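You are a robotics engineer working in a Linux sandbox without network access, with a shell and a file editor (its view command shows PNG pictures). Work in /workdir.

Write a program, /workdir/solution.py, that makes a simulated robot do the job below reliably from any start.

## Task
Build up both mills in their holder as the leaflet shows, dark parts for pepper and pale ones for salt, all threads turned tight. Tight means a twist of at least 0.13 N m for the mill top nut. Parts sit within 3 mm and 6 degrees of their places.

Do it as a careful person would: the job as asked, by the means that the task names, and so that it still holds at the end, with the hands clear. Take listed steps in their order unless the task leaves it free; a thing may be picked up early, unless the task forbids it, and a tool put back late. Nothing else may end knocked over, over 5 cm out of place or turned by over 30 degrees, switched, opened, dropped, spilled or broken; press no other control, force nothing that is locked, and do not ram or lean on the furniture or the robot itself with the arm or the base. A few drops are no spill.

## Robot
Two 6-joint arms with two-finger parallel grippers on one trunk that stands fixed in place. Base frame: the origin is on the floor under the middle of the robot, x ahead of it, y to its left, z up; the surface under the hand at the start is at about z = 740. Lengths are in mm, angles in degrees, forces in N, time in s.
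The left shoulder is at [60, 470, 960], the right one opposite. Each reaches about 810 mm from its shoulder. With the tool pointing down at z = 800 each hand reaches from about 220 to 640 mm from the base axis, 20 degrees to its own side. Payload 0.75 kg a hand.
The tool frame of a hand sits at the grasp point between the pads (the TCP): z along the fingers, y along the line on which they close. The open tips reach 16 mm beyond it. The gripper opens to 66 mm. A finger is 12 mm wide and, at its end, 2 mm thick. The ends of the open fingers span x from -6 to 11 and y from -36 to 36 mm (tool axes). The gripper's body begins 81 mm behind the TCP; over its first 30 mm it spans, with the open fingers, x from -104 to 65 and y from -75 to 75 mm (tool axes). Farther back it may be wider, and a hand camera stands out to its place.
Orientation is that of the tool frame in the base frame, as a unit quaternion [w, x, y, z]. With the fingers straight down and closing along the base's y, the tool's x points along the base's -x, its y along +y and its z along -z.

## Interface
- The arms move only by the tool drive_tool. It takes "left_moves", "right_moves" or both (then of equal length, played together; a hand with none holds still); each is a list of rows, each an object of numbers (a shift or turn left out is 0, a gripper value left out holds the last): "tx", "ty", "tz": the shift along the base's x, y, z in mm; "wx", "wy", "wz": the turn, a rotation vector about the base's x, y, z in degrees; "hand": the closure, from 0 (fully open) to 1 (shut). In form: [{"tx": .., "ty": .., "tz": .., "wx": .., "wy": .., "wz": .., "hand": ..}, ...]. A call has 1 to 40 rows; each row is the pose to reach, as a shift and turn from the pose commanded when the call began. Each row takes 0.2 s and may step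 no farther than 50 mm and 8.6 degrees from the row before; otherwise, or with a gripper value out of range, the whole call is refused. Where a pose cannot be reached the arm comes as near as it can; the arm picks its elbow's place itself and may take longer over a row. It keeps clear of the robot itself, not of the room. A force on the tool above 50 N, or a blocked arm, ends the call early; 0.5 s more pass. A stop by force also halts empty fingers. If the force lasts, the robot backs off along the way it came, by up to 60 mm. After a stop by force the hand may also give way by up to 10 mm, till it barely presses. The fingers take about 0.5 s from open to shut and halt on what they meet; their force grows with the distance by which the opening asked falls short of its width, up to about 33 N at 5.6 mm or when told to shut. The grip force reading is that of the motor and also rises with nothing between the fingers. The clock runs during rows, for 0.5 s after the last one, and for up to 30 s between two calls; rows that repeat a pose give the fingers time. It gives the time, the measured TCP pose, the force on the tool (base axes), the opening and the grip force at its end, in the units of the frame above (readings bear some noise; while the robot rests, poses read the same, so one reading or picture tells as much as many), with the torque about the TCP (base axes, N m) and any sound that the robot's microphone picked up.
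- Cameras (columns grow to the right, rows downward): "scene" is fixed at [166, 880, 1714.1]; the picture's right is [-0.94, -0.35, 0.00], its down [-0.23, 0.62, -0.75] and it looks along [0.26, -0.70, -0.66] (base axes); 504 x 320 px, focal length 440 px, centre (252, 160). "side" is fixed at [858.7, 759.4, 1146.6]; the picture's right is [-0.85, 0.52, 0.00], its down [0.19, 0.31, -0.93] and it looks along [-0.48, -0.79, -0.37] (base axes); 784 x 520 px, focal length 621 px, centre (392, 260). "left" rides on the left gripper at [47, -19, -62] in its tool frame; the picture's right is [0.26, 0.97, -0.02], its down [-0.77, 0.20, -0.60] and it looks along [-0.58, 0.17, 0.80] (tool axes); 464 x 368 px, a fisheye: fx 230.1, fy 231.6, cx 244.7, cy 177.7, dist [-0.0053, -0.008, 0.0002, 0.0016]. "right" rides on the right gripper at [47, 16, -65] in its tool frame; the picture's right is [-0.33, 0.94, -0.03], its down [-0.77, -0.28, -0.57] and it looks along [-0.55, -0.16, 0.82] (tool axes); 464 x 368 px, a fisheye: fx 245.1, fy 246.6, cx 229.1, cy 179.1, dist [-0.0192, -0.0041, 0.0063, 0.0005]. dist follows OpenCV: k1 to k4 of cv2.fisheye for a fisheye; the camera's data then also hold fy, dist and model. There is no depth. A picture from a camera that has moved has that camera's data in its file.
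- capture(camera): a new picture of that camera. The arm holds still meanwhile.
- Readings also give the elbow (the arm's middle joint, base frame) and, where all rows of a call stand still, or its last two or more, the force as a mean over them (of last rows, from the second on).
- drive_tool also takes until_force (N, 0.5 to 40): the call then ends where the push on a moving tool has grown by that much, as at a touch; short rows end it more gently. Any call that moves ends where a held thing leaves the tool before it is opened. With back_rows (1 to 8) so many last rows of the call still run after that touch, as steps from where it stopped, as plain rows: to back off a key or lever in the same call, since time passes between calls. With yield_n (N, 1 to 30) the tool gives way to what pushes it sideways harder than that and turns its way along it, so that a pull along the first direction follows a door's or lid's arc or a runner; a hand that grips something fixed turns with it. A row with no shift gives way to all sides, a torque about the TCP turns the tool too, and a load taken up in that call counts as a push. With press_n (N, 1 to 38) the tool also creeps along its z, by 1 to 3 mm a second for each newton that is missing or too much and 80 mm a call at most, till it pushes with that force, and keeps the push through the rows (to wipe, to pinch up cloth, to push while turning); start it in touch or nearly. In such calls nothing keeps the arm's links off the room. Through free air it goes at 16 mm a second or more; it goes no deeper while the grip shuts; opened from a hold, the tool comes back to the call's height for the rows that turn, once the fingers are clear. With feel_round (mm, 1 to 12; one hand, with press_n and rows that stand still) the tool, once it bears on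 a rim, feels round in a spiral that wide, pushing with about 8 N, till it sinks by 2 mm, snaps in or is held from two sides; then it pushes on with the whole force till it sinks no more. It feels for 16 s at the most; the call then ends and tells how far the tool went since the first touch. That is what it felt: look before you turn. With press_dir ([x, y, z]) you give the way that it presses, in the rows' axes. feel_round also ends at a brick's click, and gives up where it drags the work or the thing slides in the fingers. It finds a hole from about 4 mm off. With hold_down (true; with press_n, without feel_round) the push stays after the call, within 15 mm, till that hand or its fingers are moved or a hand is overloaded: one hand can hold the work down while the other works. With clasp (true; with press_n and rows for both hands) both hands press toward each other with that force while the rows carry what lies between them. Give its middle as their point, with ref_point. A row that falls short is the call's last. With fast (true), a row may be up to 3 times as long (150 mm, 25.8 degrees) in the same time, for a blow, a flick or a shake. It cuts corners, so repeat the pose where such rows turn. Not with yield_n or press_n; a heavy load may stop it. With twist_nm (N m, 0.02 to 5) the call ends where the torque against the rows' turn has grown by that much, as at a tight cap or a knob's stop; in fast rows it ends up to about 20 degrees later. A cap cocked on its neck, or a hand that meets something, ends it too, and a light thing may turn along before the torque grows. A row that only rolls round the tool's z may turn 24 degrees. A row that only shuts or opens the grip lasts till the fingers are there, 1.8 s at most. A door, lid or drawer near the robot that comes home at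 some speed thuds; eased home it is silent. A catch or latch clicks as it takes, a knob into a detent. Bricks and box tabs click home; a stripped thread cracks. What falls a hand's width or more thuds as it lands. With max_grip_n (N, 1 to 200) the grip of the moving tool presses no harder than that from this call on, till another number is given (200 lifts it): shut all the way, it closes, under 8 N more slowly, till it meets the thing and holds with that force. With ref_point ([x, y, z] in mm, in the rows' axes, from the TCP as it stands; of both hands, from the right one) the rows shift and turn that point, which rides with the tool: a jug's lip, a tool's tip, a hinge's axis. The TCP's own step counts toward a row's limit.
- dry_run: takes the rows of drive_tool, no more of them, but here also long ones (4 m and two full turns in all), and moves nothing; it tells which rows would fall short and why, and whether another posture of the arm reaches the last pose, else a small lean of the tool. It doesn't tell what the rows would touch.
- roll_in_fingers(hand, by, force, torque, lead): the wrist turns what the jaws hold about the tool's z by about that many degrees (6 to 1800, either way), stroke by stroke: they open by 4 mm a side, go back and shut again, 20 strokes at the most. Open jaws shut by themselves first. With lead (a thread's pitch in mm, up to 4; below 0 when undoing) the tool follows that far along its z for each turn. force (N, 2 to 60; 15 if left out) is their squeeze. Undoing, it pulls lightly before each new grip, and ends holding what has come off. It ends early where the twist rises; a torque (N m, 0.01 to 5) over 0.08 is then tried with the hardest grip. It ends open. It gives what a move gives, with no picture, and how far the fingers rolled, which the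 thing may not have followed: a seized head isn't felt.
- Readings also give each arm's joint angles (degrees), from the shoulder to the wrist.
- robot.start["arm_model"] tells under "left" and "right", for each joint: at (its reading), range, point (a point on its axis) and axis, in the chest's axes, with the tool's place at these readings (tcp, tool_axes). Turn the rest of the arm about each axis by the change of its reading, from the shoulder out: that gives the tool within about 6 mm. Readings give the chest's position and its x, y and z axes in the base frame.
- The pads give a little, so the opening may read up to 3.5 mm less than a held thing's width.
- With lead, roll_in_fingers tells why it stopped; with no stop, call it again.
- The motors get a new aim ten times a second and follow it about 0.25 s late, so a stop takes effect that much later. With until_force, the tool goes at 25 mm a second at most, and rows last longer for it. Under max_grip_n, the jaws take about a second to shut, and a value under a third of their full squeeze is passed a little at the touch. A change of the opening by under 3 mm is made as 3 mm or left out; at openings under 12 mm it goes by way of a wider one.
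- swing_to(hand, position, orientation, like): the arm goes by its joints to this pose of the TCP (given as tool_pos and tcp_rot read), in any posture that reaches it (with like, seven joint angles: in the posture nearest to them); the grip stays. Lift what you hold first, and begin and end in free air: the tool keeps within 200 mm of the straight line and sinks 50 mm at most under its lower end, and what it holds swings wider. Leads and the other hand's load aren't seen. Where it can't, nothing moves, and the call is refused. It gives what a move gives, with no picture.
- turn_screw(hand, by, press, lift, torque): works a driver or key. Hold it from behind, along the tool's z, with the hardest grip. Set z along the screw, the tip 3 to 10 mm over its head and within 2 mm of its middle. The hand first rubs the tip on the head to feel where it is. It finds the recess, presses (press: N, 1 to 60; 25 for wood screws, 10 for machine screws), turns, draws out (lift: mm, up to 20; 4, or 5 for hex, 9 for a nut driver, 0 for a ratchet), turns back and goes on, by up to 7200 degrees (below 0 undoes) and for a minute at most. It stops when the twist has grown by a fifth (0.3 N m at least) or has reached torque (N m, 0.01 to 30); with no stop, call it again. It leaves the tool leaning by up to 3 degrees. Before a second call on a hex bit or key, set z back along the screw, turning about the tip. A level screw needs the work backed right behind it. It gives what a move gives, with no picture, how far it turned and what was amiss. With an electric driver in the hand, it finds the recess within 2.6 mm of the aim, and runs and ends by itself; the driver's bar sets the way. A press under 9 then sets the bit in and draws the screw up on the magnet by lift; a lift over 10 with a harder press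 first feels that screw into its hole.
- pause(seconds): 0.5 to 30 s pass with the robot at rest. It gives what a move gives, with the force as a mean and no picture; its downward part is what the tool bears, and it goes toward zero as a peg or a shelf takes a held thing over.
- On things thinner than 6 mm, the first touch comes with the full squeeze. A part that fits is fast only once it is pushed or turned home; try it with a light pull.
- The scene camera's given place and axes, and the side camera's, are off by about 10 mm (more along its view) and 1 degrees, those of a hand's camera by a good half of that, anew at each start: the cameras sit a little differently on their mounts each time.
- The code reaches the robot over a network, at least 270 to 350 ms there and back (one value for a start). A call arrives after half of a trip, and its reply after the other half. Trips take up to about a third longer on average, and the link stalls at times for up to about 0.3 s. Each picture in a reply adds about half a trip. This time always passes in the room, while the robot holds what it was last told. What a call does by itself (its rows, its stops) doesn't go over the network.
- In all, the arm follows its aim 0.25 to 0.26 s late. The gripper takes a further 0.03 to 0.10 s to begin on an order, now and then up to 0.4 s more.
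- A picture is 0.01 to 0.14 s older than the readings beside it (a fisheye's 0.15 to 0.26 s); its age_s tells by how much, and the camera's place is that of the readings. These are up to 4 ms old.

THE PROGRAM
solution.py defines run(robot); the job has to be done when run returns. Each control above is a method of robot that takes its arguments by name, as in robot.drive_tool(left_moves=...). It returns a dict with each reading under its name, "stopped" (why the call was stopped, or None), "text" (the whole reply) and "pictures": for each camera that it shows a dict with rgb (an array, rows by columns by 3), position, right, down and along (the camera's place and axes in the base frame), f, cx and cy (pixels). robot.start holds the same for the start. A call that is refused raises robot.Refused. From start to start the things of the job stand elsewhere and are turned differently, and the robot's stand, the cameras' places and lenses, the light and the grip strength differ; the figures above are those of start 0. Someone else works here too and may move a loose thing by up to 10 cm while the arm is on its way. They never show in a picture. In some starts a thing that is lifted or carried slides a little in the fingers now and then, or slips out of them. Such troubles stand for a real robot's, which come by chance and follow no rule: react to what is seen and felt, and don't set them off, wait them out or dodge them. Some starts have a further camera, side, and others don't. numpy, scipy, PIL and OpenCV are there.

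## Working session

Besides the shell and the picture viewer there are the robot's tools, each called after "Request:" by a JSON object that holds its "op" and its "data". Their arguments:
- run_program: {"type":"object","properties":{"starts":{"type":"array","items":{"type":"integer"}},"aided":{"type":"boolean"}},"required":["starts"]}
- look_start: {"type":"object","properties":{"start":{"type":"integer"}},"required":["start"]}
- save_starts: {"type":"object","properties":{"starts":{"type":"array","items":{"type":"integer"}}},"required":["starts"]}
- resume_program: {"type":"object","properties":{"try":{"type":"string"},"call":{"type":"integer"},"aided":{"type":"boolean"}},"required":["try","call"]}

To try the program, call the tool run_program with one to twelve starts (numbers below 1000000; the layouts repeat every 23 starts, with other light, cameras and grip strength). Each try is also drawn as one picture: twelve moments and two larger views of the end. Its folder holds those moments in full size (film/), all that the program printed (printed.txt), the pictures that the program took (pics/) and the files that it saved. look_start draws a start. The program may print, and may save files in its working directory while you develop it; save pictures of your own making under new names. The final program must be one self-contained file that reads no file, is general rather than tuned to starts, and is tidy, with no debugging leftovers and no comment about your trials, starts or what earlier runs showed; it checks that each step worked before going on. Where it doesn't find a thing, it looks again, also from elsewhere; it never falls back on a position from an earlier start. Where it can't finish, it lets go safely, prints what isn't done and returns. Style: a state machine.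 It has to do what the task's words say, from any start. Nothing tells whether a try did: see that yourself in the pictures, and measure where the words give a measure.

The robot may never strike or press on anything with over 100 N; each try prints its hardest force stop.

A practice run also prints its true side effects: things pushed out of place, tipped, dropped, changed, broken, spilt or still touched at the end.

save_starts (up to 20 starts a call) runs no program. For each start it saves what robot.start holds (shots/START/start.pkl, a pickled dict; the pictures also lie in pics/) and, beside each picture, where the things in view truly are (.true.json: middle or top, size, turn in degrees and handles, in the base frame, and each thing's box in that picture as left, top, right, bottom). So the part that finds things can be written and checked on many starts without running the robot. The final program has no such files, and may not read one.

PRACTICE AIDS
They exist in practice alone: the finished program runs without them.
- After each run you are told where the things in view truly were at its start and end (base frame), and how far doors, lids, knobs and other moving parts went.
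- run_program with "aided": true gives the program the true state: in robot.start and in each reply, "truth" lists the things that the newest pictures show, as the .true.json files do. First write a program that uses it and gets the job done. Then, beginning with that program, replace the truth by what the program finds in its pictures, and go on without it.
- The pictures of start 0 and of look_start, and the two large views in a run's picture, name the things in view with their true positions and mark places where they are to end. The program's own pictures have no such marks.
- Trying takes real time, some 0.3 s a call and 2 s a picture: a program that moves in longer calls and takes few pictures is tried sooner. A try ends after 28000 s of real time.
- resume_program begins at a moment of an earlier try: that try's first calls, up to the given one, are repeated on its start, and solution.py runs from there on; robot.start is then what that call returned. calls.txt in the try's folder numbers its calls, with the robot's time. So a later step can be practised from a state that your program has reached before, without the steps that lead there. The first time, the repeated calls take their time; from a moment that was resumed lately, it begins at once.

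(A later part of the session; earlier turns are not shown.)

```bash
cd /workdir; cat src/h_job.py
```

```text
# ----------------------------------------------------------- state machine

# Where the right hand looks at the table from (the left one mirrors it): x, -y, azimuth, pitch, roll.
LOOKOUTS = [(320, 340, -60, 30, -150), (530, 460, 60, 15, -30), (550, 470, 20, 0, -90), (600, 180, -30, 30, 150),
            (600, 120, -10, 30, 150), (410, 310, 60, 15, 30), (300, 380, 20, 15, 0), (450, 80, -30, 15, 0),
            (540, 50, 40, 30, 120), (500, 80, 90, 15, 180), (300, 20, 40, 30, 120), (620, 300, 30, 30, 180),
            (620, 455, 20, 30, 180), (600, 400, 60, 30, -150)]
COARSE = (10, 6, 3, 1.5, 0.8)
# How plainly a part must show on its mill: more than an empty seat seems to.
SHOWS = {"shaft": 0.15, "ring": 0.14, "spring": 0.22, "body": 0.1, "guide": 0.17, "head": 0.21, "nut": 0.12}
LOOKS = 5  # at a mill, for a part that may have got onto it
EASE, PRESS, HOLD = -0.8, 0.2, 1.2  # how the hand bears on a nut, in degrees of the shoulder: about 0, 3 and 12 N
LIGHT = 13  # N; in a harder grip, a nut that is turned levers its mill about
TIGHT, ENOUGH = 0.25, 0.18  # twists to read: what the task asks for, with room for the wrist's friction and noise
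SQUARE = np.array([-0.04, 0, -1])  # the axis that a nut's outline shows when it sits square in the fingers
NARROWS = [(20, 0), (8, 0), (2, 4), (8, 7)]  # for a part that is hemmed in: the fingers' spare gap, the boxes' trim
BRISK, DOWN = 5, 8  # strokes that a nut surely runs free for, and after which it should be down
PATIENCE = 8  # recoveries for one part


class Job:
    """The job as a state machine: each state is a method that returns the next one."""

    def __init__(self, robot):
        self.robot, self.random = robot, np.random.default_rng(0)
        self.arms = [Arm(robot, side) for side in ("left", "right")]
        self.visits = collections.Counter()  # of each state, since the last part went on
        self.table = self.holder = self.boards = self.fixtures = None
        self.origin = self.workplace = None  # the holder as it stood at first, and as the building began
        self.stacks = {mill: [] for mill in MILLS}  # each mill's cup and the parts in it
        self.loose, self.decoys = [], []  # parts on the table; (kind, place) of what may be mistaken for one
        self.arm = self.mill = self.part = self.grip = self.pose = self.spot = None  # the plan for one part
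        self.axes = self.drop = self.tip = None  # how it is to go on, and the tip of its shaft
        self.gripped = None  # the part in the tool frame, while it is carried
        self.release = None  # the gap that frees the fingers, while they are round something
        self.checks = 0  # looks that are left for a part that may have got onto its mill
        self.strokes, self.tight = 0, False  # of a nut

    def step(self, state):
        """Run one state and return the next."""
        self.visits[state.__name__] += 1
        try:
            return state()
        except (Trouble, self.robot.Refused, ValueError, cv2.error) as trouble:
            print(f"{state.__name__}: {trouble}")
            return self.recover if state != self.finish else None

    # ---- what is known

    def built(self):
        return [self.holder] + sum(self.stacks.values(), [])

    def fitted(self):
        return [part for stack in self.stacks.values() for part in stack[1:]]

    def room(self, without=(), farthest=0, trim=0):
        things = [thing for thing in self.built() + self.loose if thing not in without]
        return Room(self.table, things, self.fixtures, farthest, trim)

    def wanted(self):
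        return [(kind, mill if kind in SHADED else None)
                for mill, stack in self.stacks.items() for kind in STEPS[len(stack[1:]):]]

    def missing(self, kind):
        """Whether the table lacks a part of this kind for the mill at hand."""
        item = kind, self.mill if kind in SHADED else None
        return [(part.kind, part.shade) for part in self.loose].count(item) < self.wanted().count(item)

    def anchor(self, mill):
        """What the mill's next part is centred on: the topmost of its cup, body and head."""
        return [thing for thing in self.stacks[mill] if thing.kind in ("cup", "body", "head")][-1]

    def seat(self, mill):
        """The mill's next part as it is to sit, and how far it has to come down to get there."""
        anchor, kind = self.anchor(mill), STEPS[len(self.stacks[mill]) - 1]
        height = SEATS[kind] + SHAPES[kind].height / 2 - SEATS.get(anchor.kind, 0)
        entry = SHAPES["cup" if kind == "shaft" else "shaft"].height - SEATS[kind]
        return Thing(kind, anchor.at(height), anchor.axes, anchor.scale), anchor.scale * entry

    def take_holder(self, holder):
        """Note where the holder is; what is built in it goes along."""
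        self.holder = holder
        for mill, stack in self.stacks.items():
            cup = Thing("cup", holder.world(CUPS[mill]), holder.axes, holder.scale)
            stack[:] = [cup] + [part.shifted(cup.middle - stack[0].middle) for part in stack[1:]]

    # ---- moves that the states share

    def go(self, arm, q, gap=None, held=None):
        if arm.astray:
            arm.rise(arm.pose[0][2] + 10)
        farthest = max(arm.pose[0][0], arm.chain.pose(q)[0][0])
        arm.follow(self.room(farthest=farthest).route(arm.chain, arm.q, q, gap or arm.gap, held, self.random), gap)

    def use(self, arm):
        """Work with this arm; any other gets out of the way."""
        self.arm = arm
        for other in self.arms:
            if other is not arm and abs(other.q - other.home).max() > 5:
                self.go(other, other.home)

    def look_from(self, point, axes, gap=None, held=None):
        """A view from this tool pose, or from as much higher as the hand needs to be clear."""
        arm, room = self.arm, self.room(farthest=point[0])
        postures = [arm.chain.within_reach(point + rise * Z, axes) for rise in range(0, 100, 10)]
        clear = max(postures, key=lambda q: min(5, room.clearance(arm.chain, *arm.chain.pose(q), gap or arm.gap, held)))
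        self.go(arm, clear, gap, held)
        return arm.look()

    def holds(self):
        return abs(self.arm.gap - self.grip.width + 0.7) < 2.5

    def check_grip(self):
        if not self.holds():
            raise Trouble(f"the {self.part.kind} isn't in the fingers")

    def measure_held(self, views):
        """See how the part sits in the fingers: about as it was gripped, unless it has plainly slid."""
        self.check_grip()
        held, views = self.gripped, [view.from_tool() for view in views]
        pivot, shaft = held.local(12 * Z)[2] + held.shape.height / 2, held.kind == "shaft"
        guesses = [copy.copy(held) for _ in range(6 if shaft else 1)]
        for number, guess in enumerate(guesses):
            guess.axes = held.axes @ turn(wrap(10 * number, 60) * Z)
        held = best_fit(guesses, views, (0.6, 0.6, 1), 1, spin=4, blurs=(5, 3, 2, 1.4, 1), pivot=pivot)
        self.grip.part = held
        if held.kind == "spring":  # its coils fit almost any pose
            return
        guesses = [held] + [guess.shifted(-down * held.axis) for guess in guesses[::2]
                            for down in range(8, 60 if shaft else 9, 10) if held.margin < 0.25]
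        slid = best_fit(guesses, views, 4, 8, spin=8, blurs=(14, 9, 5, 3, 2, 1.4, 1), pivot=pivot)
        if slid.margin > max(0.22, held.margin + 0.1, 1.35 * held.margin):
            self.grip.part = self.gripped = slid

    # ---- states

    def start(self):
        self.park()
        return self.survey

    def park(self):
        """Take the hands home: by a planned way or straight up first, in turns as long as there is trouble."""
        for arm in self.arms:
            if self.boards is not None and self.visits["recover"] % 2 == 0 and arm.pose[0][2] < 950:
                self.go(arm, arm.home)
            arm.rise(990)
            arm.follow([arm.home], 66)

    def survey(self):
        """Look over the whole table with both hands; the first time, this also calibrates them."""
        views, again = [], self.holder is not None or self.visits["survey"] > 1
        for arm in self.arms:
            sign = arm.chain.sign
            for x, y, azimuth, pitch, roll in LOOKOUTS:
                point = np.array([x, -sign * y, 965])
                point = point + again * self.random.uniform(0, 0.2, 3) * ([450, -sign * 300, 1040] - point)
                arm.follow([arm.chain.within_reach(point, attitude(sign * azimuth, pitch, sign * roll), 604)], 66, 40)
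                views.append(arm.look())
            arm.follow([arm.home])
        for _ in range(0 if self.holder else 2):
            self.table, agreeing = calibrate([arm.chain for arm in self.arms], views, self.table or TABLE)
            if agreeing < 100:
                raise Trouble("the hand cameras can't be calibrated")
        self.take_stock(views)
        return self.check if self.checks else self.choose

    def take_stock(self, views):
        """Find the holder, the mills, what stands round them and the parts that are still to be fitted."""
        volume = EdgeVolume(views, self.table)
        holder = find_holder(volume, views, self.holder, self.fitted())
        if holder is None:
            raise Trouble("the holder isn't to be seen")
        self.take_holder(holder)
        for mill, stack in self.stacks.items():
            if not still_stands(stack, views):
                print(f"the {mill} mill has come apart")
                del stack[1:]
        self.boards, sockets, fittings = find_boards(volume, views, holder.scale)
        leaflet, stand = find_surroundings(views, self.table)
        self.fixtures, barred = np.r_[stand, fittings], np.r_[leaflet, stand, sockets]
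        self.loose = find_parts(volume, views, self.wanted(), self.built(), barred, self.loose, self.decoys)

    def choose(self):
        """Decide what comes next: the holder's place, then the parts in the leaflet's order."""
        nuts = [part for part in self.loose if part.kind == "nut"]
        fitted = [len(stack) - 1 for stack in self.stacks.values()]
        if min(fitted) == len(STEPS) or self.visits["pick"] > 2 * PATIENCE:
            return self.put_back if self.origin else self.finish
        if not max(fitted):
            self.workplace = self.holder
            if reach_needed(self.holder, [arm.chain for arm in self.arms], nuts) > 565 + 5 * self.visits["tow"]:
                return self.tow
        kind = STEPS[min(fitted)]
        pairs = [(mill, part) for mill, count in zip(MILLS, fitted) for part in self.loose
                 if count == min(fitted) and part.kind == kind and part.shade in (mill, None)]
        if not pairs:
            raise Trouble(f"a {kind} isn't to be seen")
        plans = []
        for mill, part in pairs:
            room = self.room([part], part.middle[0])
            choices = [grip for grip in grips(part) if abs(grip.pitch) <= {"nut": 0, "shaft": 66}.get(kind, 48)]
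            plans.append(best_transfer(room, self.arms, part, *self.seat(mill), choices, self.random) + (mill, part))
        # Each plan is weighed together with the one that it leaves for the other mill.
        score, *plan = max(zip(plans, plans[::-1]), key=lambda both: both[0][0] + max(0, both[1][0]) / 2)[0]
        self.mill, self.part = plan[-2:]
        if score < 0.3 - 0.3 * self.visits["rearrange"]:
            strayed = norm(self.workplace.world(CUPS[self.mill]) - self.stacks[self.mill][0].middle) > 12
            if kind == "nut" and strayed and self.visits["fetch"] < 2 + self.visits["rearrange"] // 2:
                return self.fetch
            return self.rearrange
        self.arm, self.grip, self.pose, self.spot = plan[:3] + [None]
        return self.pick

    def rearrange(self):
        """Plan to put a part that can't go straight to its mill on a free spot, or else the part that is in its way."""
        part = self.part
        near = sorted(self.loose, key=lambda other: norm(other.middle - part.middle))
        narrows = NARROWS if self.visits["rearrange"] < 2 * PATIENCE - 1 else []
        for (spare, trim), count in itertools.product(narrows, range(len(near))):
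            room = self.room(near[:count + 1], part.middle[0], trim)
            choices = [grip for grip in grips(part, spare)
                       if any(way for arm in self.arms for way in ways_to_pick(room, arm.chain, grip, part))]
            for self.spot in self.free_spots(part):
                _, *plan = best_transfer(room, self.arms, part, self.spot, 20, choices, self.random)
                if plan:
                    self.arm, self.grip, self.pose, self.part = plan + [near[count]]
                    return self.rearrange if count else self.pick
        self.decoys.append((part.kind, part.middle))
        raise Trouble(f"the {part.kind} can't be gripped")

    def free_spots(self, part):
        """The part on a free piece of the table in easy reach: upright, or else lying. A nut may change sides."""
        taken = np.r_[self.boards, self.room([part]).points]
        lean = 30 if part.kind in SQUAT else 9
        swings = sorted(self.random.uniform(-110, 110, 4), key=abs)
        crossing = part.kind == "nut" and part.tilt < 40 and self.visits["put_aside"]
        for near in [self.anchor(self.mill), part] if crossing else [part]:
            shoulder = min((arm.chain.shoulder for arm in self.arms), key=lambda at: norm(at - near.middle))
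            spots = self.random.uniform([270, 130, self.table], [480, 480, self.table], (200, 3)) * np.sign(shoulder)
            free = np.minimum([norm(taken - spot).min() for spot in spots], 60)
            spot = spots[np.argmax(free - abs(norm(spots - shoulder) - 480) / 5 - abs(spots - part.middle)[:, 1] / 6)]
            for tilt, swing in [(0, 0), (lean, 180), (lean, 0), *((90, swing) for swing in swings), (part.tilt, 0)]:
                axes = turn(tilt * heading(bearing(spot - shoulder) - 90 + swing))
                resting = spot + part.scale * part.shape.depth(axes[:, 2]) * Z
                for spare in (0, 10) if tilt else (0,):
                    yield Thing(part.kind, resting + spare * Z, axes, part.scale)

    def tow(self):
        """Spread the fingertips in one cup and slide the empty holder to where both hands reach it from above."""
        nuts = [part for part in self.loose if part.kind == "nut"]
        room = self.room(self.built())
        tracks = tow_tracks(np.r_[self.boards, room.points], self.arms, self.holder, nuts, self.random)
        arm, poses = hold_in_cup(room, self.arms, tracks)
        self.use(arm)
        point, axes = poses[0]
        point = point + self.measure_holder([self.look_from(point - 45 * axes[:, 2], axes, TOWING_GAP)])
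        self.origin = self.origin or self.holder
        arm.straight(point + 18 * Z, axes)
        self.release = TOWING_GAP - 8
        arm.advance(TIPS, point + axes @ TIPS, -Z, (12, 7, 3, 0))
< truncated lines 264-383 >
...iddle, way[1]))
            travel = 3 * arm.chain.sign * q[5] if seat.kind == "nut" and not self.spot else abs(q - arm.q).max()
            return way[0] + min(q[2], 75) / 150 - travel / 600

        way = max(ways_to_put(self.room(), arm.chain, grip, seat, entry), key=merit, default=None)
        if way is None:
            raise Trouble(f"the {seat.kind} can't be put down as it is held")
        return way[1:]

    def let_go(self):
        """Free the fingers and draw them back."""
        gap, self.release, self.gripped = self.release, None, None
        self.arm.fingers(gap)
        point, axes = self.arm.pose
        self.arm.straight(point + 45 * unit(Z - 2 * axes[:, 2]), axes, 12)

    def put_aside(self):
        """Set the part down on a free spot: out of the way, or to be gripped anew."""
        arm, grip, room, self.checks = self.arm, self.grip, self.room(), 0
        for spot in filter(None, [self.spot, *self.free_spots(grip.part.moved(*arm.pose))]):
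            if any(ways_to_put(room, arm.chain, grip, spot, 20)):
                break
        axes, _ = self.way_to_put(spot, 20)
        self.go(arm, arm.chain.solve(*grip.tool(spot.middle + 25 * Z, axes)), held=grip.part)
        self.measure_held([arm.look()])
        arm.straight(*grip.tool(spot.middle + 12 * Z, axes))
        arm.advance(grip.part.middle, spot.middle, -Z, (6, 2, -1, -3))
        part = grip.part.moved(*arm.pose)
        self.loose.append(part)
        self.let_go()
        if spot.tilt > 10 or self.visits["recover"]:
            return self.start
        part.middle[2], part.axes = self.table + part.scale * part.shape.height / 2, turn_onto(part.axis, Z) @ part.axes
        return self.choose

    def aim(self):
        """Bring the part over its mill, and measure both from two sides."""
        arm, grip = self.arm, self.grip
        seat, entry = self.seat(self.mill)
        slid = norm(grip.part.at(grip.height) - 12 * Z) > 15
        if slid or not any(ways_to_put(self.room(), arm.chain, grip, seat, entry)):
            return self.put_aside
        self.axes, self.drop = self.way_to_put(seat, entry)
        point, axes = grip.tool(seat.middle + (entry + 12) * Z, self.axes)
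        sight, target = arm.view.past(grip.part).from_tool(), seat.at(0) + np.outer(entry - np.arange(0, 30, 3), Z)
        views = []
        for side in (-1, 1):
            places = [point + ahead * np.cross(axes[:, 1], Z) + side * (seat.shape.radius + aside) * axes[:, 1]
                      for aside in (16, 30, 45) for ahead in (np.clip(20 - grip.pitch, 0, 35), 0, -25)]
            place = max(places, key=lambda place: min(0.6, sight.sees((target - place) @ axes).mean()))
            views.append(self.look_from(place, axes, held=grip.part))
        self.measure_held(views)
        if seat.kind == "nut" and self.visits["put_aside"] < 4 and not self.nut_is_square(views):
            return self.put_aside
        views = [view.past(grip.part) for view in views]
        if not self.measure_mill(views) and seat.kind == "shaft":
            raise Trouble("the holder isn't where it was")
        if seat.kind != "shaft":
            self.measure_rod(views)
        self.checks, self.strokes, self.tight = LOOKS, 1, False
        return self.lower if seat.kind == "shaft" else self.thread

    def nut_is_square(self, views):
        """Whether the nut's axis is the tool's; one that is turned askew in the fingers levers its mill over."""
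        nut = fit(copy.copy(self.grip.part), [view.from_tool() for view in views], 2, 6, blurs=(9, 5, 3, 2, 1.4, 1))
        return angle(nut.axis, SQUARE) < 5

    def measure_mill(self, views, shift=(2.5, 2.5, 1)):
        """See where the mill stands, in two views also how high; tells whether it showed."""
        stack, anchor = self.stacks[self.mill], self.anchor(self.mill)
        guesses = [anchor.shifted(up * Z) for up in ((0, -4, 4) if len(views) > 1 else (0,))]
        seen = best_fit(guesses, views, shift, 0, blurs=COARSE, others=[part for part in stack if part is not anchor])
        if seen.margin > 0.22:
            stack[:] = [thing.shifted(seen.middle - anchor.middle) for thing in stack]
        return seen.margin > 0.22

    def measure_rod(self, views):
        shaft, *parts = self.stacks[self.mill][1:]
        shaft.buried = max([8] + [SEATS[part.kind] + part.shape.height for part in parts])
        shaft = fit(copy.copy(shaft), views, (2, 2, 0.7), 1, blurs=COARSE, pivot=0)
        if shaft.margin < 0.08:
            raise Trouble("the shaft isn't where it was")
        self.tip = shaft.at(shaft.shape.height)

    def thread(self):
        """Pass the part over the tip of its shaft; where it lands on the tip, try again a little beside."""
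        arm, grip = self.arm, self.grip
        seat, _ = self.seat(self.mill)
        point, axes = grip.tool(self.tip + seat.middle - seat.at(0) + 13 * Z, self.axes)
        self.go(arm, arm.chain.within_reach(point, axes, 604), held=grip.part)
        short = 0 if seat.kind == "nut" else 0.6
        for ahead, aside in ((0, 0), (-1.5, 0), (1.5, 0), (0, 1.5), (0, -1.5)):
            tip = self.tip + (ahead - short) * np.cross(axes[:, 1], Z) + aside * axes[:, 1]
            if seat.kind == "nut":
                held, self.gripped = self.gripped, None  # lifting a nut that has caught would lift the mill
                arm.advance(grip.part.at(0), tip, -Z, range(10, -7, -2), free=3)
                arm.bear(PRESS)
                arm.shut(LIGHT)
                arm.roll(360)
                self.part = grip.part.moved(*arm.pose)
                if (tip - self.part.at(0))[2] < 10 and self.nut_has_caught():
                    return self.regrip
                self.gripped = held
                arm.roll(-360)
                arm.shut()
            else:
                arm.advance(grip.part.at(0), tip, -Z, range(10, -9, -2), free=3)
                if (tip - arm.where(grip.part.at(0)))[2] > 4.3:
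                    return self.lower
            arm.straight(point, axes)
        return self.lift

    def nut_has_caught(self):
        """Whether the shaft holds the nut back when the arm sways gently, or else the mill's head goes along."""
        arm, nut, head = self.arm, self.grip.part, self.anchor(self.mill)
        arm.advance(nut.middle, arm.where(nut.middle) + 1.5 * Z, Z, (1, 0))
        eased, seen = arm.command, []
        for sway in (-0.5, 0.5):
            arm.drive([eased + sway * BASE] * 2)
            view, place = arm.look().past(nut), arm.where(nut.middle)
            along = head.shifted((place - head.middle) * [0.8, 0.8, 0])
            seen.append((place, best_fit([head, along], [view], (2, 2, 0), 0, blurs=COARSE[1:]).middle))
        arm.drive([eased] * 2)
        swayed, followed = np.diff(seen, axis=0)[0, :, :2]
        return norm(swayed) < 4 or followed @ swayed > 0.35 * swayed @ swayed

    def lower(self):
        """Bring the part down to its seat and let go of it."""
        arm, grip = self.arm, self.grip
        seat, entry = self.seat(self.mill)
        if seat.kind == "shaft":
            self.go(arm, arm.chain.solve(*grip.tool(seat.middle + (entry + 10) * Z, self.axes)), held=grip.part)
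        pause = max(self.drop + 5, {"shaft": 16, "ring": 16, "body": 24}.get(seat.kind, 12))
        stops = np.arange(pause, (arm.where(grip.part.at(0)) - seat.at(0))[2] - 2, 15)[::-1]
        if not arm.advance(grip.part.at(0), seat.at(0), -Z, stops, 7):
            return self.lift
        if seat.kind in ("shaft", "ring", "body"):
            view = arm.look()
            self.measure_held([view])
            self.measure_mill([view.past(grip.part)], (1, 1, 0.2) if seat.kind == "shaft" else (2, 2, 0.5))
            seat, _ = self.seat(self.mill)
            if not arm.advance(grip.part.at(0), seat.at(0), -Z, pause - np.array([2.5, 4.5, 6.5]), 5):
                return self.lift
        arm.feel_in(grip.part.at(0), seat.at(0) + self.drop * Z)
        self.check_grip()
        if (arm.where(grip.part.at(0)) - seat.at(0))[2] > self.drop + 3:
            return self.lift
        self.let_go()
        return self.check

    def inspect(self, seat, again):
        """Two close views of a place on a mill: from the handiest side at first, and later from any."""
        arm, room = self.arm, self.room()
        azimuth = bearing(seat.middle - arm.chain.shoulder)
        ways = [attitude(azimuth + askance, pitch) for pitch in (25, 35, 12, 0) for askance in (0, 30, -30, 60, -60)]
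        if again:
            self.random.shuffle(ways)
        place = seat.at(max(PINCHES[seat.kind][0]))
        pairs = [[(place + axes @ [0, side, -55], axes) for side in (-15, 15)] for axes in ways]
        best = max(pairs, key=lambda poses: min(0.6, room.ease(arm.chain, poses, 62)))
        return [self.look_from(*pose, 62) for pose in best]

    def check(self):
        """See that the part sits where it should; one that sits askew is loose again.

        Where it doesn't show, the hands look in turns, and the longer the table lacks it, the less plainly it must.
        """
        stack, looked, self.checks = self.stacks[self.mill], LOOKS - self.checks, self.checks - 1
        seat, _ = self.seat(self.mill)
        if looked and (seat.kind != "nut" or self.tight):
            self.use(next(arm for arm in self.arms if arm is not self.arm))
        views = self.inspect(seat, looked)
        stack.append(seat)
        self.measure_mill(views)
        seat = stack.pop()
        seat.buried = {"shaft": 7, "ring": 3, "body": 10}.get(seat.kind, -np.inf)
        home = fit(copy.copy(seat), views, (1, 1, 0.4), 1, blurs=COARSE[2:], others=stack, pivot=0)
        askew = fit(seat.shifted(4 * Z), views, 4, 6, blurs=COARSE, others=stack, pivot=0)
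        off = askew.middle[2] - home.middle[2] > 3.5 or askew.tilt > 7 and seat.kind != "spring"
        part = askew if off and askew.margin > max(0.2, home.margin + 0.05) else home
        shown, missing = coils(part, views) if part.kind == "spring" else part.margin, self.missing(part.kind)
        if shown < SHOWS[part.kind] * min(1, 1.15 - 0.15 * looked * missing):
            if missing:
                raise Trouble(f"the {part.kind} doesn't show on its mill")
            return self.choose
        if part.kind == "nut" and not self.tight:
            self.part, self.checks = part, LOOKS
            self.go(self.arm, self.arm.chain.within_reach(*self.over_nut(), 604))
            return self.regrip
        self.checks = 0
        if part is askew and not self.tight:
            part.shade = self.part.shade
            self.loose.append(part)
            return self.choose
        stack.append(home)
        self.visits.clear()
        if self.tight:
            self.measure_holder(views, home.middle)
        return self.choose

    def over_nut(self):
        """The upright tool pose just above the nut on its mill, with the wrist turned back."""
        return Grip(self.part, self.grip.height).tool(self.part.middle + 22 * Z, self.axes)

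    def regrip(self):
        """Open the fingers, turn them back, see where the nut has got to and take it again."""
        arm, self.release = self.arm, self.grip.width + 14
        arm.bear(EASE)
        arm.fingers(self.release)
        self.strokes += 1
        if self.strokes > 16:
            raise Trouble("the nut doesn't get tight")
        arm.roll(-360)
        if angle(arm.pose[1][:, 2], -Z) > 3:
            arm.straight(*self.over_nut(), 8)
            arm.roll(-360)
        upright = Thing("nut", self.part.middle, np.eye(3), self.part.scale)
        self.part = fit(upright, [arm.look()], (3, 3, 1.5), 0, blurs=COARSE)
        if self.part.margin < SHOWS["nut"]:
            raise Trouble("the nut isn't where it was")
        pinch = self.part.at(self.grip.height)
        stops = np.r_[np.arange(0, (arm.where(NUT_PINCH) - pinch)[2], 7)[:0:-1], 1, 0.5, 0]
        arm.advance(NUT_PINCH, pinch, -Z, stops, free=12)
        arm.shut(LIGHT)
        if arm.gap < self.grip.width - 5:
            raise Trouble("the nut isn't in the fingers")
        arm.bear(PRESS)
        return self.screw if self.strokes <= BRISK else self.run_down if self.strokes <= DOWN else self.tighten

    def screw(self):
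        """Run the nut down by one stroke of the wrist."""
        if self.arm.roll(360, twist_nm=0.15) and self.arm.twist < 0.13:
            return self.regrip
        self.strokes = BRISK
        self.let_go()
        return self.check

    def run_down(self):
        """Turn the nut step by step, till the twist rises."""
        arm, twists = self.arm, []
        while arm.can_roll:
            arm.roll(9)
            twists.append(arm.twist)
            if twists[-1] > 0.13 or sum(twists[-2:]) > 0.19 or sum(twists[-4:]) > 0.33:
                return self.tighten
        return self.regrip

    def tighten(self):
        """Grip hard, hold the holder down and turn till the wrist reads the full twist, or keeps reading enough."""
        arm, twists = self.arm, []
        arm.shut()
        arm.bear(HOLD)
        while arm.can_roll and len(twists) < 24:
            arm.roll(2.5)
            twists.append(arm.twist)
            if sum(twists[-2:]) > 2 * TIGHT or sum(twist > ENOUGH for twist in twists[-12:]) > 6:
                print(f"{self.mill} nut: tight, the wrist read {max(twists):.2f} N m")
                self.tight = True
                arm.follow([arm.q])
                self.let_go()
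                return self.check
            if len(twists) > 3 and sum(twists[-3:]) < 0.24:
                arm.bear(PRESS)
                arm.shut(LIGHT)
                return self.run_down
        return self.regrip

    def recover(self):
        """Get the hand free, without dropping what it carries, to see anew how things stand."""
        if self.gripped and self.holds():
            if self.visits["recover"] < PATIENCE + 3:
                self.spot = next(self.free_spots(self.part))
                return self.lift
            self.set_down()
        if self.release:
            self.let_go()
        if self.visits["recover"] > PATIENCE:
            return self.finish
        return self.check if self.checks == LOOKS else self.start

    def set_down(self):
        """Lower the part straight down till it rests on something."""
        part, self.gripped = self.grip.part.moved(*self.arm.pose), None
        height = part.floor - self.table
        self.arm.advance(self.grip.part.middle, part.middle - height * Z, -Z, np.arange(0, height, 6)[::-1])

    def finish(self):
        """Say how far the job has got, and take the hands away."""
        for mill, stack in self.stacks.items():
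            left = ", ".join(STEPS[len(stack[1:]):])
            print(f"{mill} mill:", f"not done, still to be fitted: {left}" if left else "built up and tight")
        if self.origin:
            print(f"not done: the holder is {norm(self.holder.middle - self.origin.middle):.0f} mm from its old place")
        self.park()
```

```bash
cd /workdir; cat src/f_arm.py; cat src/i_run.py
```

```text
# -------------------------------------------------------------------- arms

BASE = np.eye(6)[0]  # a turn of the first joint alone


class Trouble(Exception):
    """A step didn't work out; the state machine looks again and retries."""


class Arm:
    """Drives one arm along joint paths and keeps track of what it was last told."""

    def __init__(self, robot, side):
        self.robot, self.side, self.chain = robot, side, Chain(side)
        self.mount = read_mount(robot.start, robot.start["pictures"][side], side)
        # How far each joint comes to rest from its command, after falling and after rising.
        self.friction = np.array([[0.1, 2.0, 1.0, 0.2, 0.2, 0.15], [-0.1, 0.3, 0.15, -0.2, -0.15, -0.15]])
        self.home = self.chain.solve(np.array([280, -370 * self.chain.sign, 1000]), attitude(25 * self.chain.sign, 0))
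        self.note(robot.start)
        self.command, self.view = self.q, None
        self.astray = False  # after a stop, the command is known only to a centimetre

    def note(self, reply):
        self.reply = reply
        self.q = self.chain.inverse(*read_pose(reply, self.side))
        self.gap = reply[self.side + "_finger_gap"]

    @property
    def pose(self):
        return self.chain.pose(self.q)

    def where(self, local):
        point, axes = self.pose
        return point + axes @ local

    def lag(self, q):
        """The friction's lags in a posture; those of the shoulder grow with its load."""
        lever = 306 * np.sin(np.radians(q[1] + Chain.BEND)) + 180 * np.sin(np.radians(q[1] + q[2]))
        return self.friction * [1, (40 + max(lever, 120)) / 410, 1, 1, 1, 1]

    def rise(self, height):
        """Go up to this height by an absolute order, so that the command is known again."""
        point, axes = self.pose
        above = self.chain.within_reach(np.r_[point[:2], max(point[2], height)], axes)
        self.command, self.astray = np.minimum(above, Chain.STOPS - 1), False
        point, axes = self.chain.forward(self.command)
        x, y, z, w = Rotation.from_matrix(axes).as_quat().tolist()
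        self.note(self.robot.swing_to(hand=self.side, position=point.tolist(), orientation=[w, x, y, z],
                                      like=np.insert(self.command, 2, 0).tolist()))

    def drive(self, path, gap=None, **options):
        """Command joint angles and the fingers' gap, row by row; False where a twist that was asked for ends it."""
        plan = list(zip(np.minimum(path, Chain.STOPS), np.broadcast_to(gap, len(path))))
        for first in range(0, len(plan), 20):
            point, axes = self.chain.forward(self.command)
            rows = []
            for q, gap in plan[first:first + 20]:
                to_point, to_axes = self.chain.forward(q)
                shift = np.r_[to_point - point, turn_vector(to_axes @ axes.T)].round(4).tolist()
                rows.append(dict(zip(("tx", "ty", "tz", "wx", "wy", "wz"), shift)))
                if gap is not None:
                    rows[-1]["hand"] = float(np.clip(1 - gap / 66, 0, 1))
            self.note(self.robot.drive_tool(**{self.side + "_moves": rows}, **options))
            stopped = self.reply["stopped"] or "out of reach" in self.reply["text"] and "a pose was out of reach"
            self.command = q
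            if stopped:
                self.command, self.astray = self.q, True
                if "torque grew" in stopped:
                    return False
                raise Trouble(stopped)
        return True

    def follow(self, waypoints, gap=None, step=30, resting=0.0):
        """Pass through joint waypoints, allowing for friction; a resting hand keeps bearing on what is under it."""
        path, last = [self.command], self.q
        for q in waypoints:
            rising = np.clip(0.5 + 2 * (q - last), resting, 1)
            path += self.chain.between(path[-1], q - (self.lag(q) * [1 - rising, rising]).sum(0), step, 7.8)
            last = q
        self.drive(path[1:] + path[-1:], gap)

    def straight(self, point, axes, step=20):
        start = self.pose[0]
        points = np.linspace(start, point, int(norm(point - start) / step) + 3)[1:]
        self.follow([self.chain.within_reach(p, axes, 604) for p in points])

    def haul(self, poses):
        """Drag a load through tool poses. The first joint is weak: where it trails, the others rock the load loose."""
        for point, axes in poses[1:]:
            out = 22 * heading(bearing(point - self.chain.shoulder))
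            rocking = [self.chain.within_reach(point + way * out, axes, 604) for way in (1, -1, 0)]
            self.follow(rocking[-1:], step=10, resting=0.5)
            for _ in range(4):
                if abs(self.command - self.q)[0] > 5:
                    self.follow(rocking, step=10, resting=0.5)
        trail = (self.command - self.q) * BASE
        self.drive(np.linspace(self.command, self.command - trail + np.clip(2 * trail, -8, 8), 7)[1:])

    def nudge(self, local, way, steps):
        """Move a point of the tool by the command: rows of a shift (x, y, z) and a turn about the vertical.

        The wrist makes the shifts across the way, so that the shoulder and the elbow needn't reverse.
        """
        point, axes = self.chain.forward(self.command)
        aside, lever = heading(self.chain.sign * self.q[0] + 90), local + Chain.HAND * Z
        across, path = np.cross(way, aside), []
        gain = np.cross(aside, axes @ lever) @ across
        for step in steps:
            swing = step[:3] @ across * gain / max(abs(gain), 100) ** 2
            turned = turn(step[3] * Z + np.degrees(swing) * aside) @ axes
            path.append(self.chain.inverse(point + step[:3] + (axes - turned) @ local, turned))
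        return path

    def slack(self, rises):
        """How far the command must go before friction lets the shoulder and the elbow rise, or else fall."""
        falling, rising = self.q - self.command - self.lag(self.q)
        return np.where(rises, np.maximum(rising - 0.1, 0), np.minimum(falling + 0.1, 0)) * [0, 1, 1, 0, 0, 0]

    def advance(self, local, goal, way, stops, leeway=3.0, free=np.inf):
        """Bring a point of the tool along a line to the goal, correcting at stops so far before it.

        Returns False as soon as something holds it back, or aside, by more than the leeway;
        farther than `free` from the goal, that can only be friction.
        """
        ahead, rose = (goal - self.where(local)) @ way, None
        for number, stop in enumerate(stops):
            error = goal - ahead * way - self.where(local)
            shift = (ahead - stop) * way + error * np.clip(norm(error) / 3, 0.6, 0.9)
            path = self.nudge(local, way, np.linspace(0, np.r_[shift, 0], int(norm(shift) / 6) + 2)[1:])
            rises = self.nudge(local, way, [np.r_[way, 0]])[0] > self.command
            self.drive(path + self.slack(rises) * (rises != rose))
            ahead, rose = stop, rises
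            error = goal - stop * way - self.where(local)
            unchecked = number == 0 or stop + error @ way > free
            if max(error @ way, norm(np.cross(error, way)) - 3) > leeway + 3 * unchecked:
                return False
        return True

    def feel_in(self, local, goal, tries=14):
        """Lower a point of the tool to the goal. Where it is held up, jiggle it ever more widely, bearing lightly."""
        height = ordered = self.where(local)[2]
        stuck = 0
        while stuck < (tries if height > goal[2] + 2.5 else 1) and ordered > goal[2] - 0.5:
            error = goal - self.where(local)
            height = min(height, goal[2] - error[2])
            steps = [np.r_[0.4 * error[:2], height - 2.6 - ordered, 0]]
            if height - ordered > 2:
                stuck += 1
                size = 0.5 + 0.14 * stuck
                steps[:0] = [steps[0] + size * np.r_[heading(a), 2.5 * (-1) ** stuck] for a in range(0, 361, 90)]
            self.drive(self.nudge(local, -Z, steps))
            ordered = height - 2.6

    def bear(self, degrees):
        """Order the shoulder so far beyond where it is, and the elbow to match: the hand presses straight down."""
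        elbow = Chain.UPPER * np.sin(np.radians(self.q[1] + Chain.BEND))
        share = 1 - elbow / norm((self.pose[0] - self.chain.shoulder)[:2])
        end = np.r_[self.command[0], self.q[1] + degrees, self.q[2] + degrees * share, self.command[3:]]
        self.drive(np.linspace(self.command, end, 4)[1:])

    def roll(self, by, **options):
        """Turn the last joint alone, about the tool's z, by so much or as far as it goes."""
        end = np.r_[self.command[:5], np.clip(self.command[5] + self.chain.sign * by, -168, 168)]
        return self.drive(np.linspace(self.command, end, int(abs(end - self.command)[5] / 22) + 2)[1:], **options)

    @property
    def can_roll(self):
        return self.chain.sign * self.command[5] < 167

    @property
    def twist(self):
        return self.reply[self.side + "_moment"][2]

    def fingers(self, gap, steps=1):
        self.drive([self.command] * (steps + 1), np.r_[np.linspace(self.gap, gap, steps + 1)[1:], gap])

    def shut(self, force=200):
        """Close the fingers on something, with no more than this force."""
        self.drive([self.command] * 2, 0, max_grip_n=force)

    def look(self):
        picture = self.robot.capture(camera=self.side)["pictures"][self.side]
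        self.view = View(picture, self.chain, self.mount, self.gap)
        return self.view


def run(robot):
    job = Job(robot)
    state = job.start
    while state:
        state = job.step(state)
```

```bash
cd /workdir; sed -n 262,386p src/h_job.py
```

```text
        arm.advance(TIPS, point + axes @ TIPS, -Z, (12, 7, 3, 0))
        arm.fingers(60, 8)
        if not TOWING_GAP < arm.gap < 55:
            raise Trouble("the fingers aren't in the cup")
        self.drag(poses)
        return self.choose

    def fetch(self):
        """Slide a holder that has strayed back to where the building began."""
        self.origin = self.origin or self.workplace
        self.slide_to(self.workplace)
        return self.choose

    def put_back(self):
        """Slide the holder back to its old place."""
        origin, holder = self.origin, self.holder
        if norm(origin.middle - holder.middle) < 35 and angle(origin.axes[:, 0], holder.axes[:, 0]) < 22:
            self.origin = None
        if not self.origin or self.visits["put_back"] > 7:
            return self.finish
        self.slide_to(self.origin)
        return self.put_back

    def slide_to(self, goal):
        """Slide the holder toward the goal by one of its cups, if may be by the one that has the farther to go."""
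        farthest = max(goal.middle[0], self.holder.middle[0]) + 50
        room = self.room(self.built(), farthest)
        track = track_to(goal, np.r_[self.boards, room.points], self.holder)
        arm, poses, pinch = hold_round_cup(room, self.room((), farthest), self.arms, track)
        self.use(arm)
        point, axes = poses[0]
        self.measure_holder([self.look_from(point - 50 * axes[:, 2], axes, 66)])
        self.release = 66
        if not arm.advance(CUP_PINCH, self.holder.world(pinch), axes[:, 2], (38, 28, 20, 13, 8, 4, 1.5, 0), 5):
            raise Trouble("the fingers don't get round the cup")
        arm.shut()
        if arm.gap < 55:
            raise Trouble("the cup isn't in the fingers")
        self.drag(poses)

    def drag(self, poses):
        """Take the gripped holder through these tool poses, let go of it and see from above where it has got to."""
        arm = self.arm
        point, axes = arm.pose
        holder = self.holder.moved(-point @ axes, axes.T)
        try:
            arm.haul(poses)
        except Trouble as trouble:
            print(f"the holder slides hard: {trouble}")
        arm.follow([arm.q], step=15)
        holder, pivot = holder.moved(*arm.pose), arm.where(12 * Z)
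        holder.middle[2], holder.axes = self.holder.middle[2], turn(bearing(holder.axes[:, 0]) * Z)
        self.take_holder(holder)
        self.let_go()
        axes = attitude(bearing(holder.middle - arm.chain.shoulder), 0)
        views = [self.look_from(holder.middle + axes @ [50, side, -210], axes, 66) for side in (-50, 50)]
        self.measure_holder(views, pivot)

    def measure_holder(self, views, pivot=None):
        """See where the holder is, which may have swung about a pivot; returns how far off it was."""
        old, swings = self.holder, [turn(a * Z) for a in range(-60, 61, 10)]
        guesses = [old] if pivot is None else [old.moved(pivot - swing @ pivot, swing) for swing in swings]
        holder = best_fit(guesses, views, (6, 6, 1), 0, spin=4, blurs=COARSE, others=self.fitted())
        if holder.margin < 0.15:
            raise Trouble("the holder isn't where it should be")
        self.take_holder(holder)
        return holder.middle - old.middle

    def pick(self):
        """Look at the part from close by and grip it; if it turns out to lie another way, plan anew."""
        arm, grip, (point, axes) = self.arm, self.grip, self.pose
        self.use(arm)
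        room = self.room(farthest=self.part.middle[0])
        aside = max((point - 70 * axes[:, 2] + side * axes[:, 1] for side in (35, -35, 0)),
                    key=lambda place: min(0.6, room.ease(arm.chain, [(place, axes)], grip.open)))
        views = [self.look_from(place, axes, grip.open) for place in (aside, point - 35 * axes[:, 2])]
        shifts = range(-8, 9, 4) if self.part.kind == "spring" else [0]  # one coil passes for the next
        part = best_fit([self.part.shifted(up * self.part.axis) for up in shifts], views, (3, 3, 2), 4, blurs=COARSE)
        like = likeness(part, views, self.table)
        ways = [part.axes @ turn(180 * X)] + ([np.eye(3)] + ways_to_lie(part.kind) if like < 0.7 else [])
        other = max((fit(Thing(part.kind, part.middle, way, part.scale), views, 3, 8, blurs=COARSE) for way in ways),
                    key=lambda thing: likeness(thing, views, self.table))
        turned = 10 < angle(other.axis, part.axis) < (150 if part.kind == "spring" else 181)
        if turned and likeness(other, views, self.table) > max(like + 0.2, 0.55) and self.visits["pick"] < 8:
            self.part.middle, self.part.axes = other.middle, other.axes
            return self.choose
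        self.decoys.append((part.kind, self.part.middle))
        if like < 0.35:
            raise Trouble(f"the {part.kind} isn't where it was")
        pinch, self.release = grip.part.at(grip.height), grip.open
        arm.advance(pinch, part.at(grip.height), axes[:, 2], (24, 14, 7, 3, 0), 5)
        arm.shut()
        self.release = max(grip.width, arm.gap) + 9
        self.check_grip()
        self.decoys.pop()
        self.loose.remove(self.part)
        lean = arm.pose[1].T @ axes @ grip.part.axis * [1, 0, 1]
        point, axes = arm.pose
        swing = turn_onto(grip.part.axis, lean)
        self.gripped = grip.part.moved((part.at(grip.height) - point) @ axes * [1, 0, 1] - swing @ pinch, swing)
        self.visits["aim"] = self.checks = 0
        return self.lift

    def lift(self):
        """Lift the part off the table, or off a shaft that it won't go down, and see how it sits."""
        seat, entry = self.seat(self.mill)
        point, axes = self.arm.pose
        below = seat.middle + (entry + 12) * Z - self.arm.where(self.gripped.middle)
        rise = below[2] if norm(below[:2]) < 25 else min(35, self.table + 160 - point[2])
        self.arm.straight(point + max(rise, 0) * Z, axes, 12)
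        self.measure_held([self.arm.look()])
        if rise > 20 and self.grip.part.moved(*self.arm.pose).floor < self.table + 20:
            return self.lift
        return self.put_aside if self.spot or self.visits["aim"] > 2 else self.aim

    def way_to_put(self, seat, entry):
        """The part's axes and its drop in the best way to put it down, from where the arm now is."""
        arm, grip = self.arm, self.grip

        def merit(way):
            q = arm.chain.solve(*grip.tool(seat.middle, way[1]))
            travel = 3 * arm.chain.sign * q[5] if seat.kind == "nut" and not self.spot else abs(q - arm.q).max()
            return way[0] + min(q[2], 75) / 150 - travel / 600

        way = max(ways_to_put(self.room(), arm.chain, grip, seat, entry), key=merit, default=None)
```

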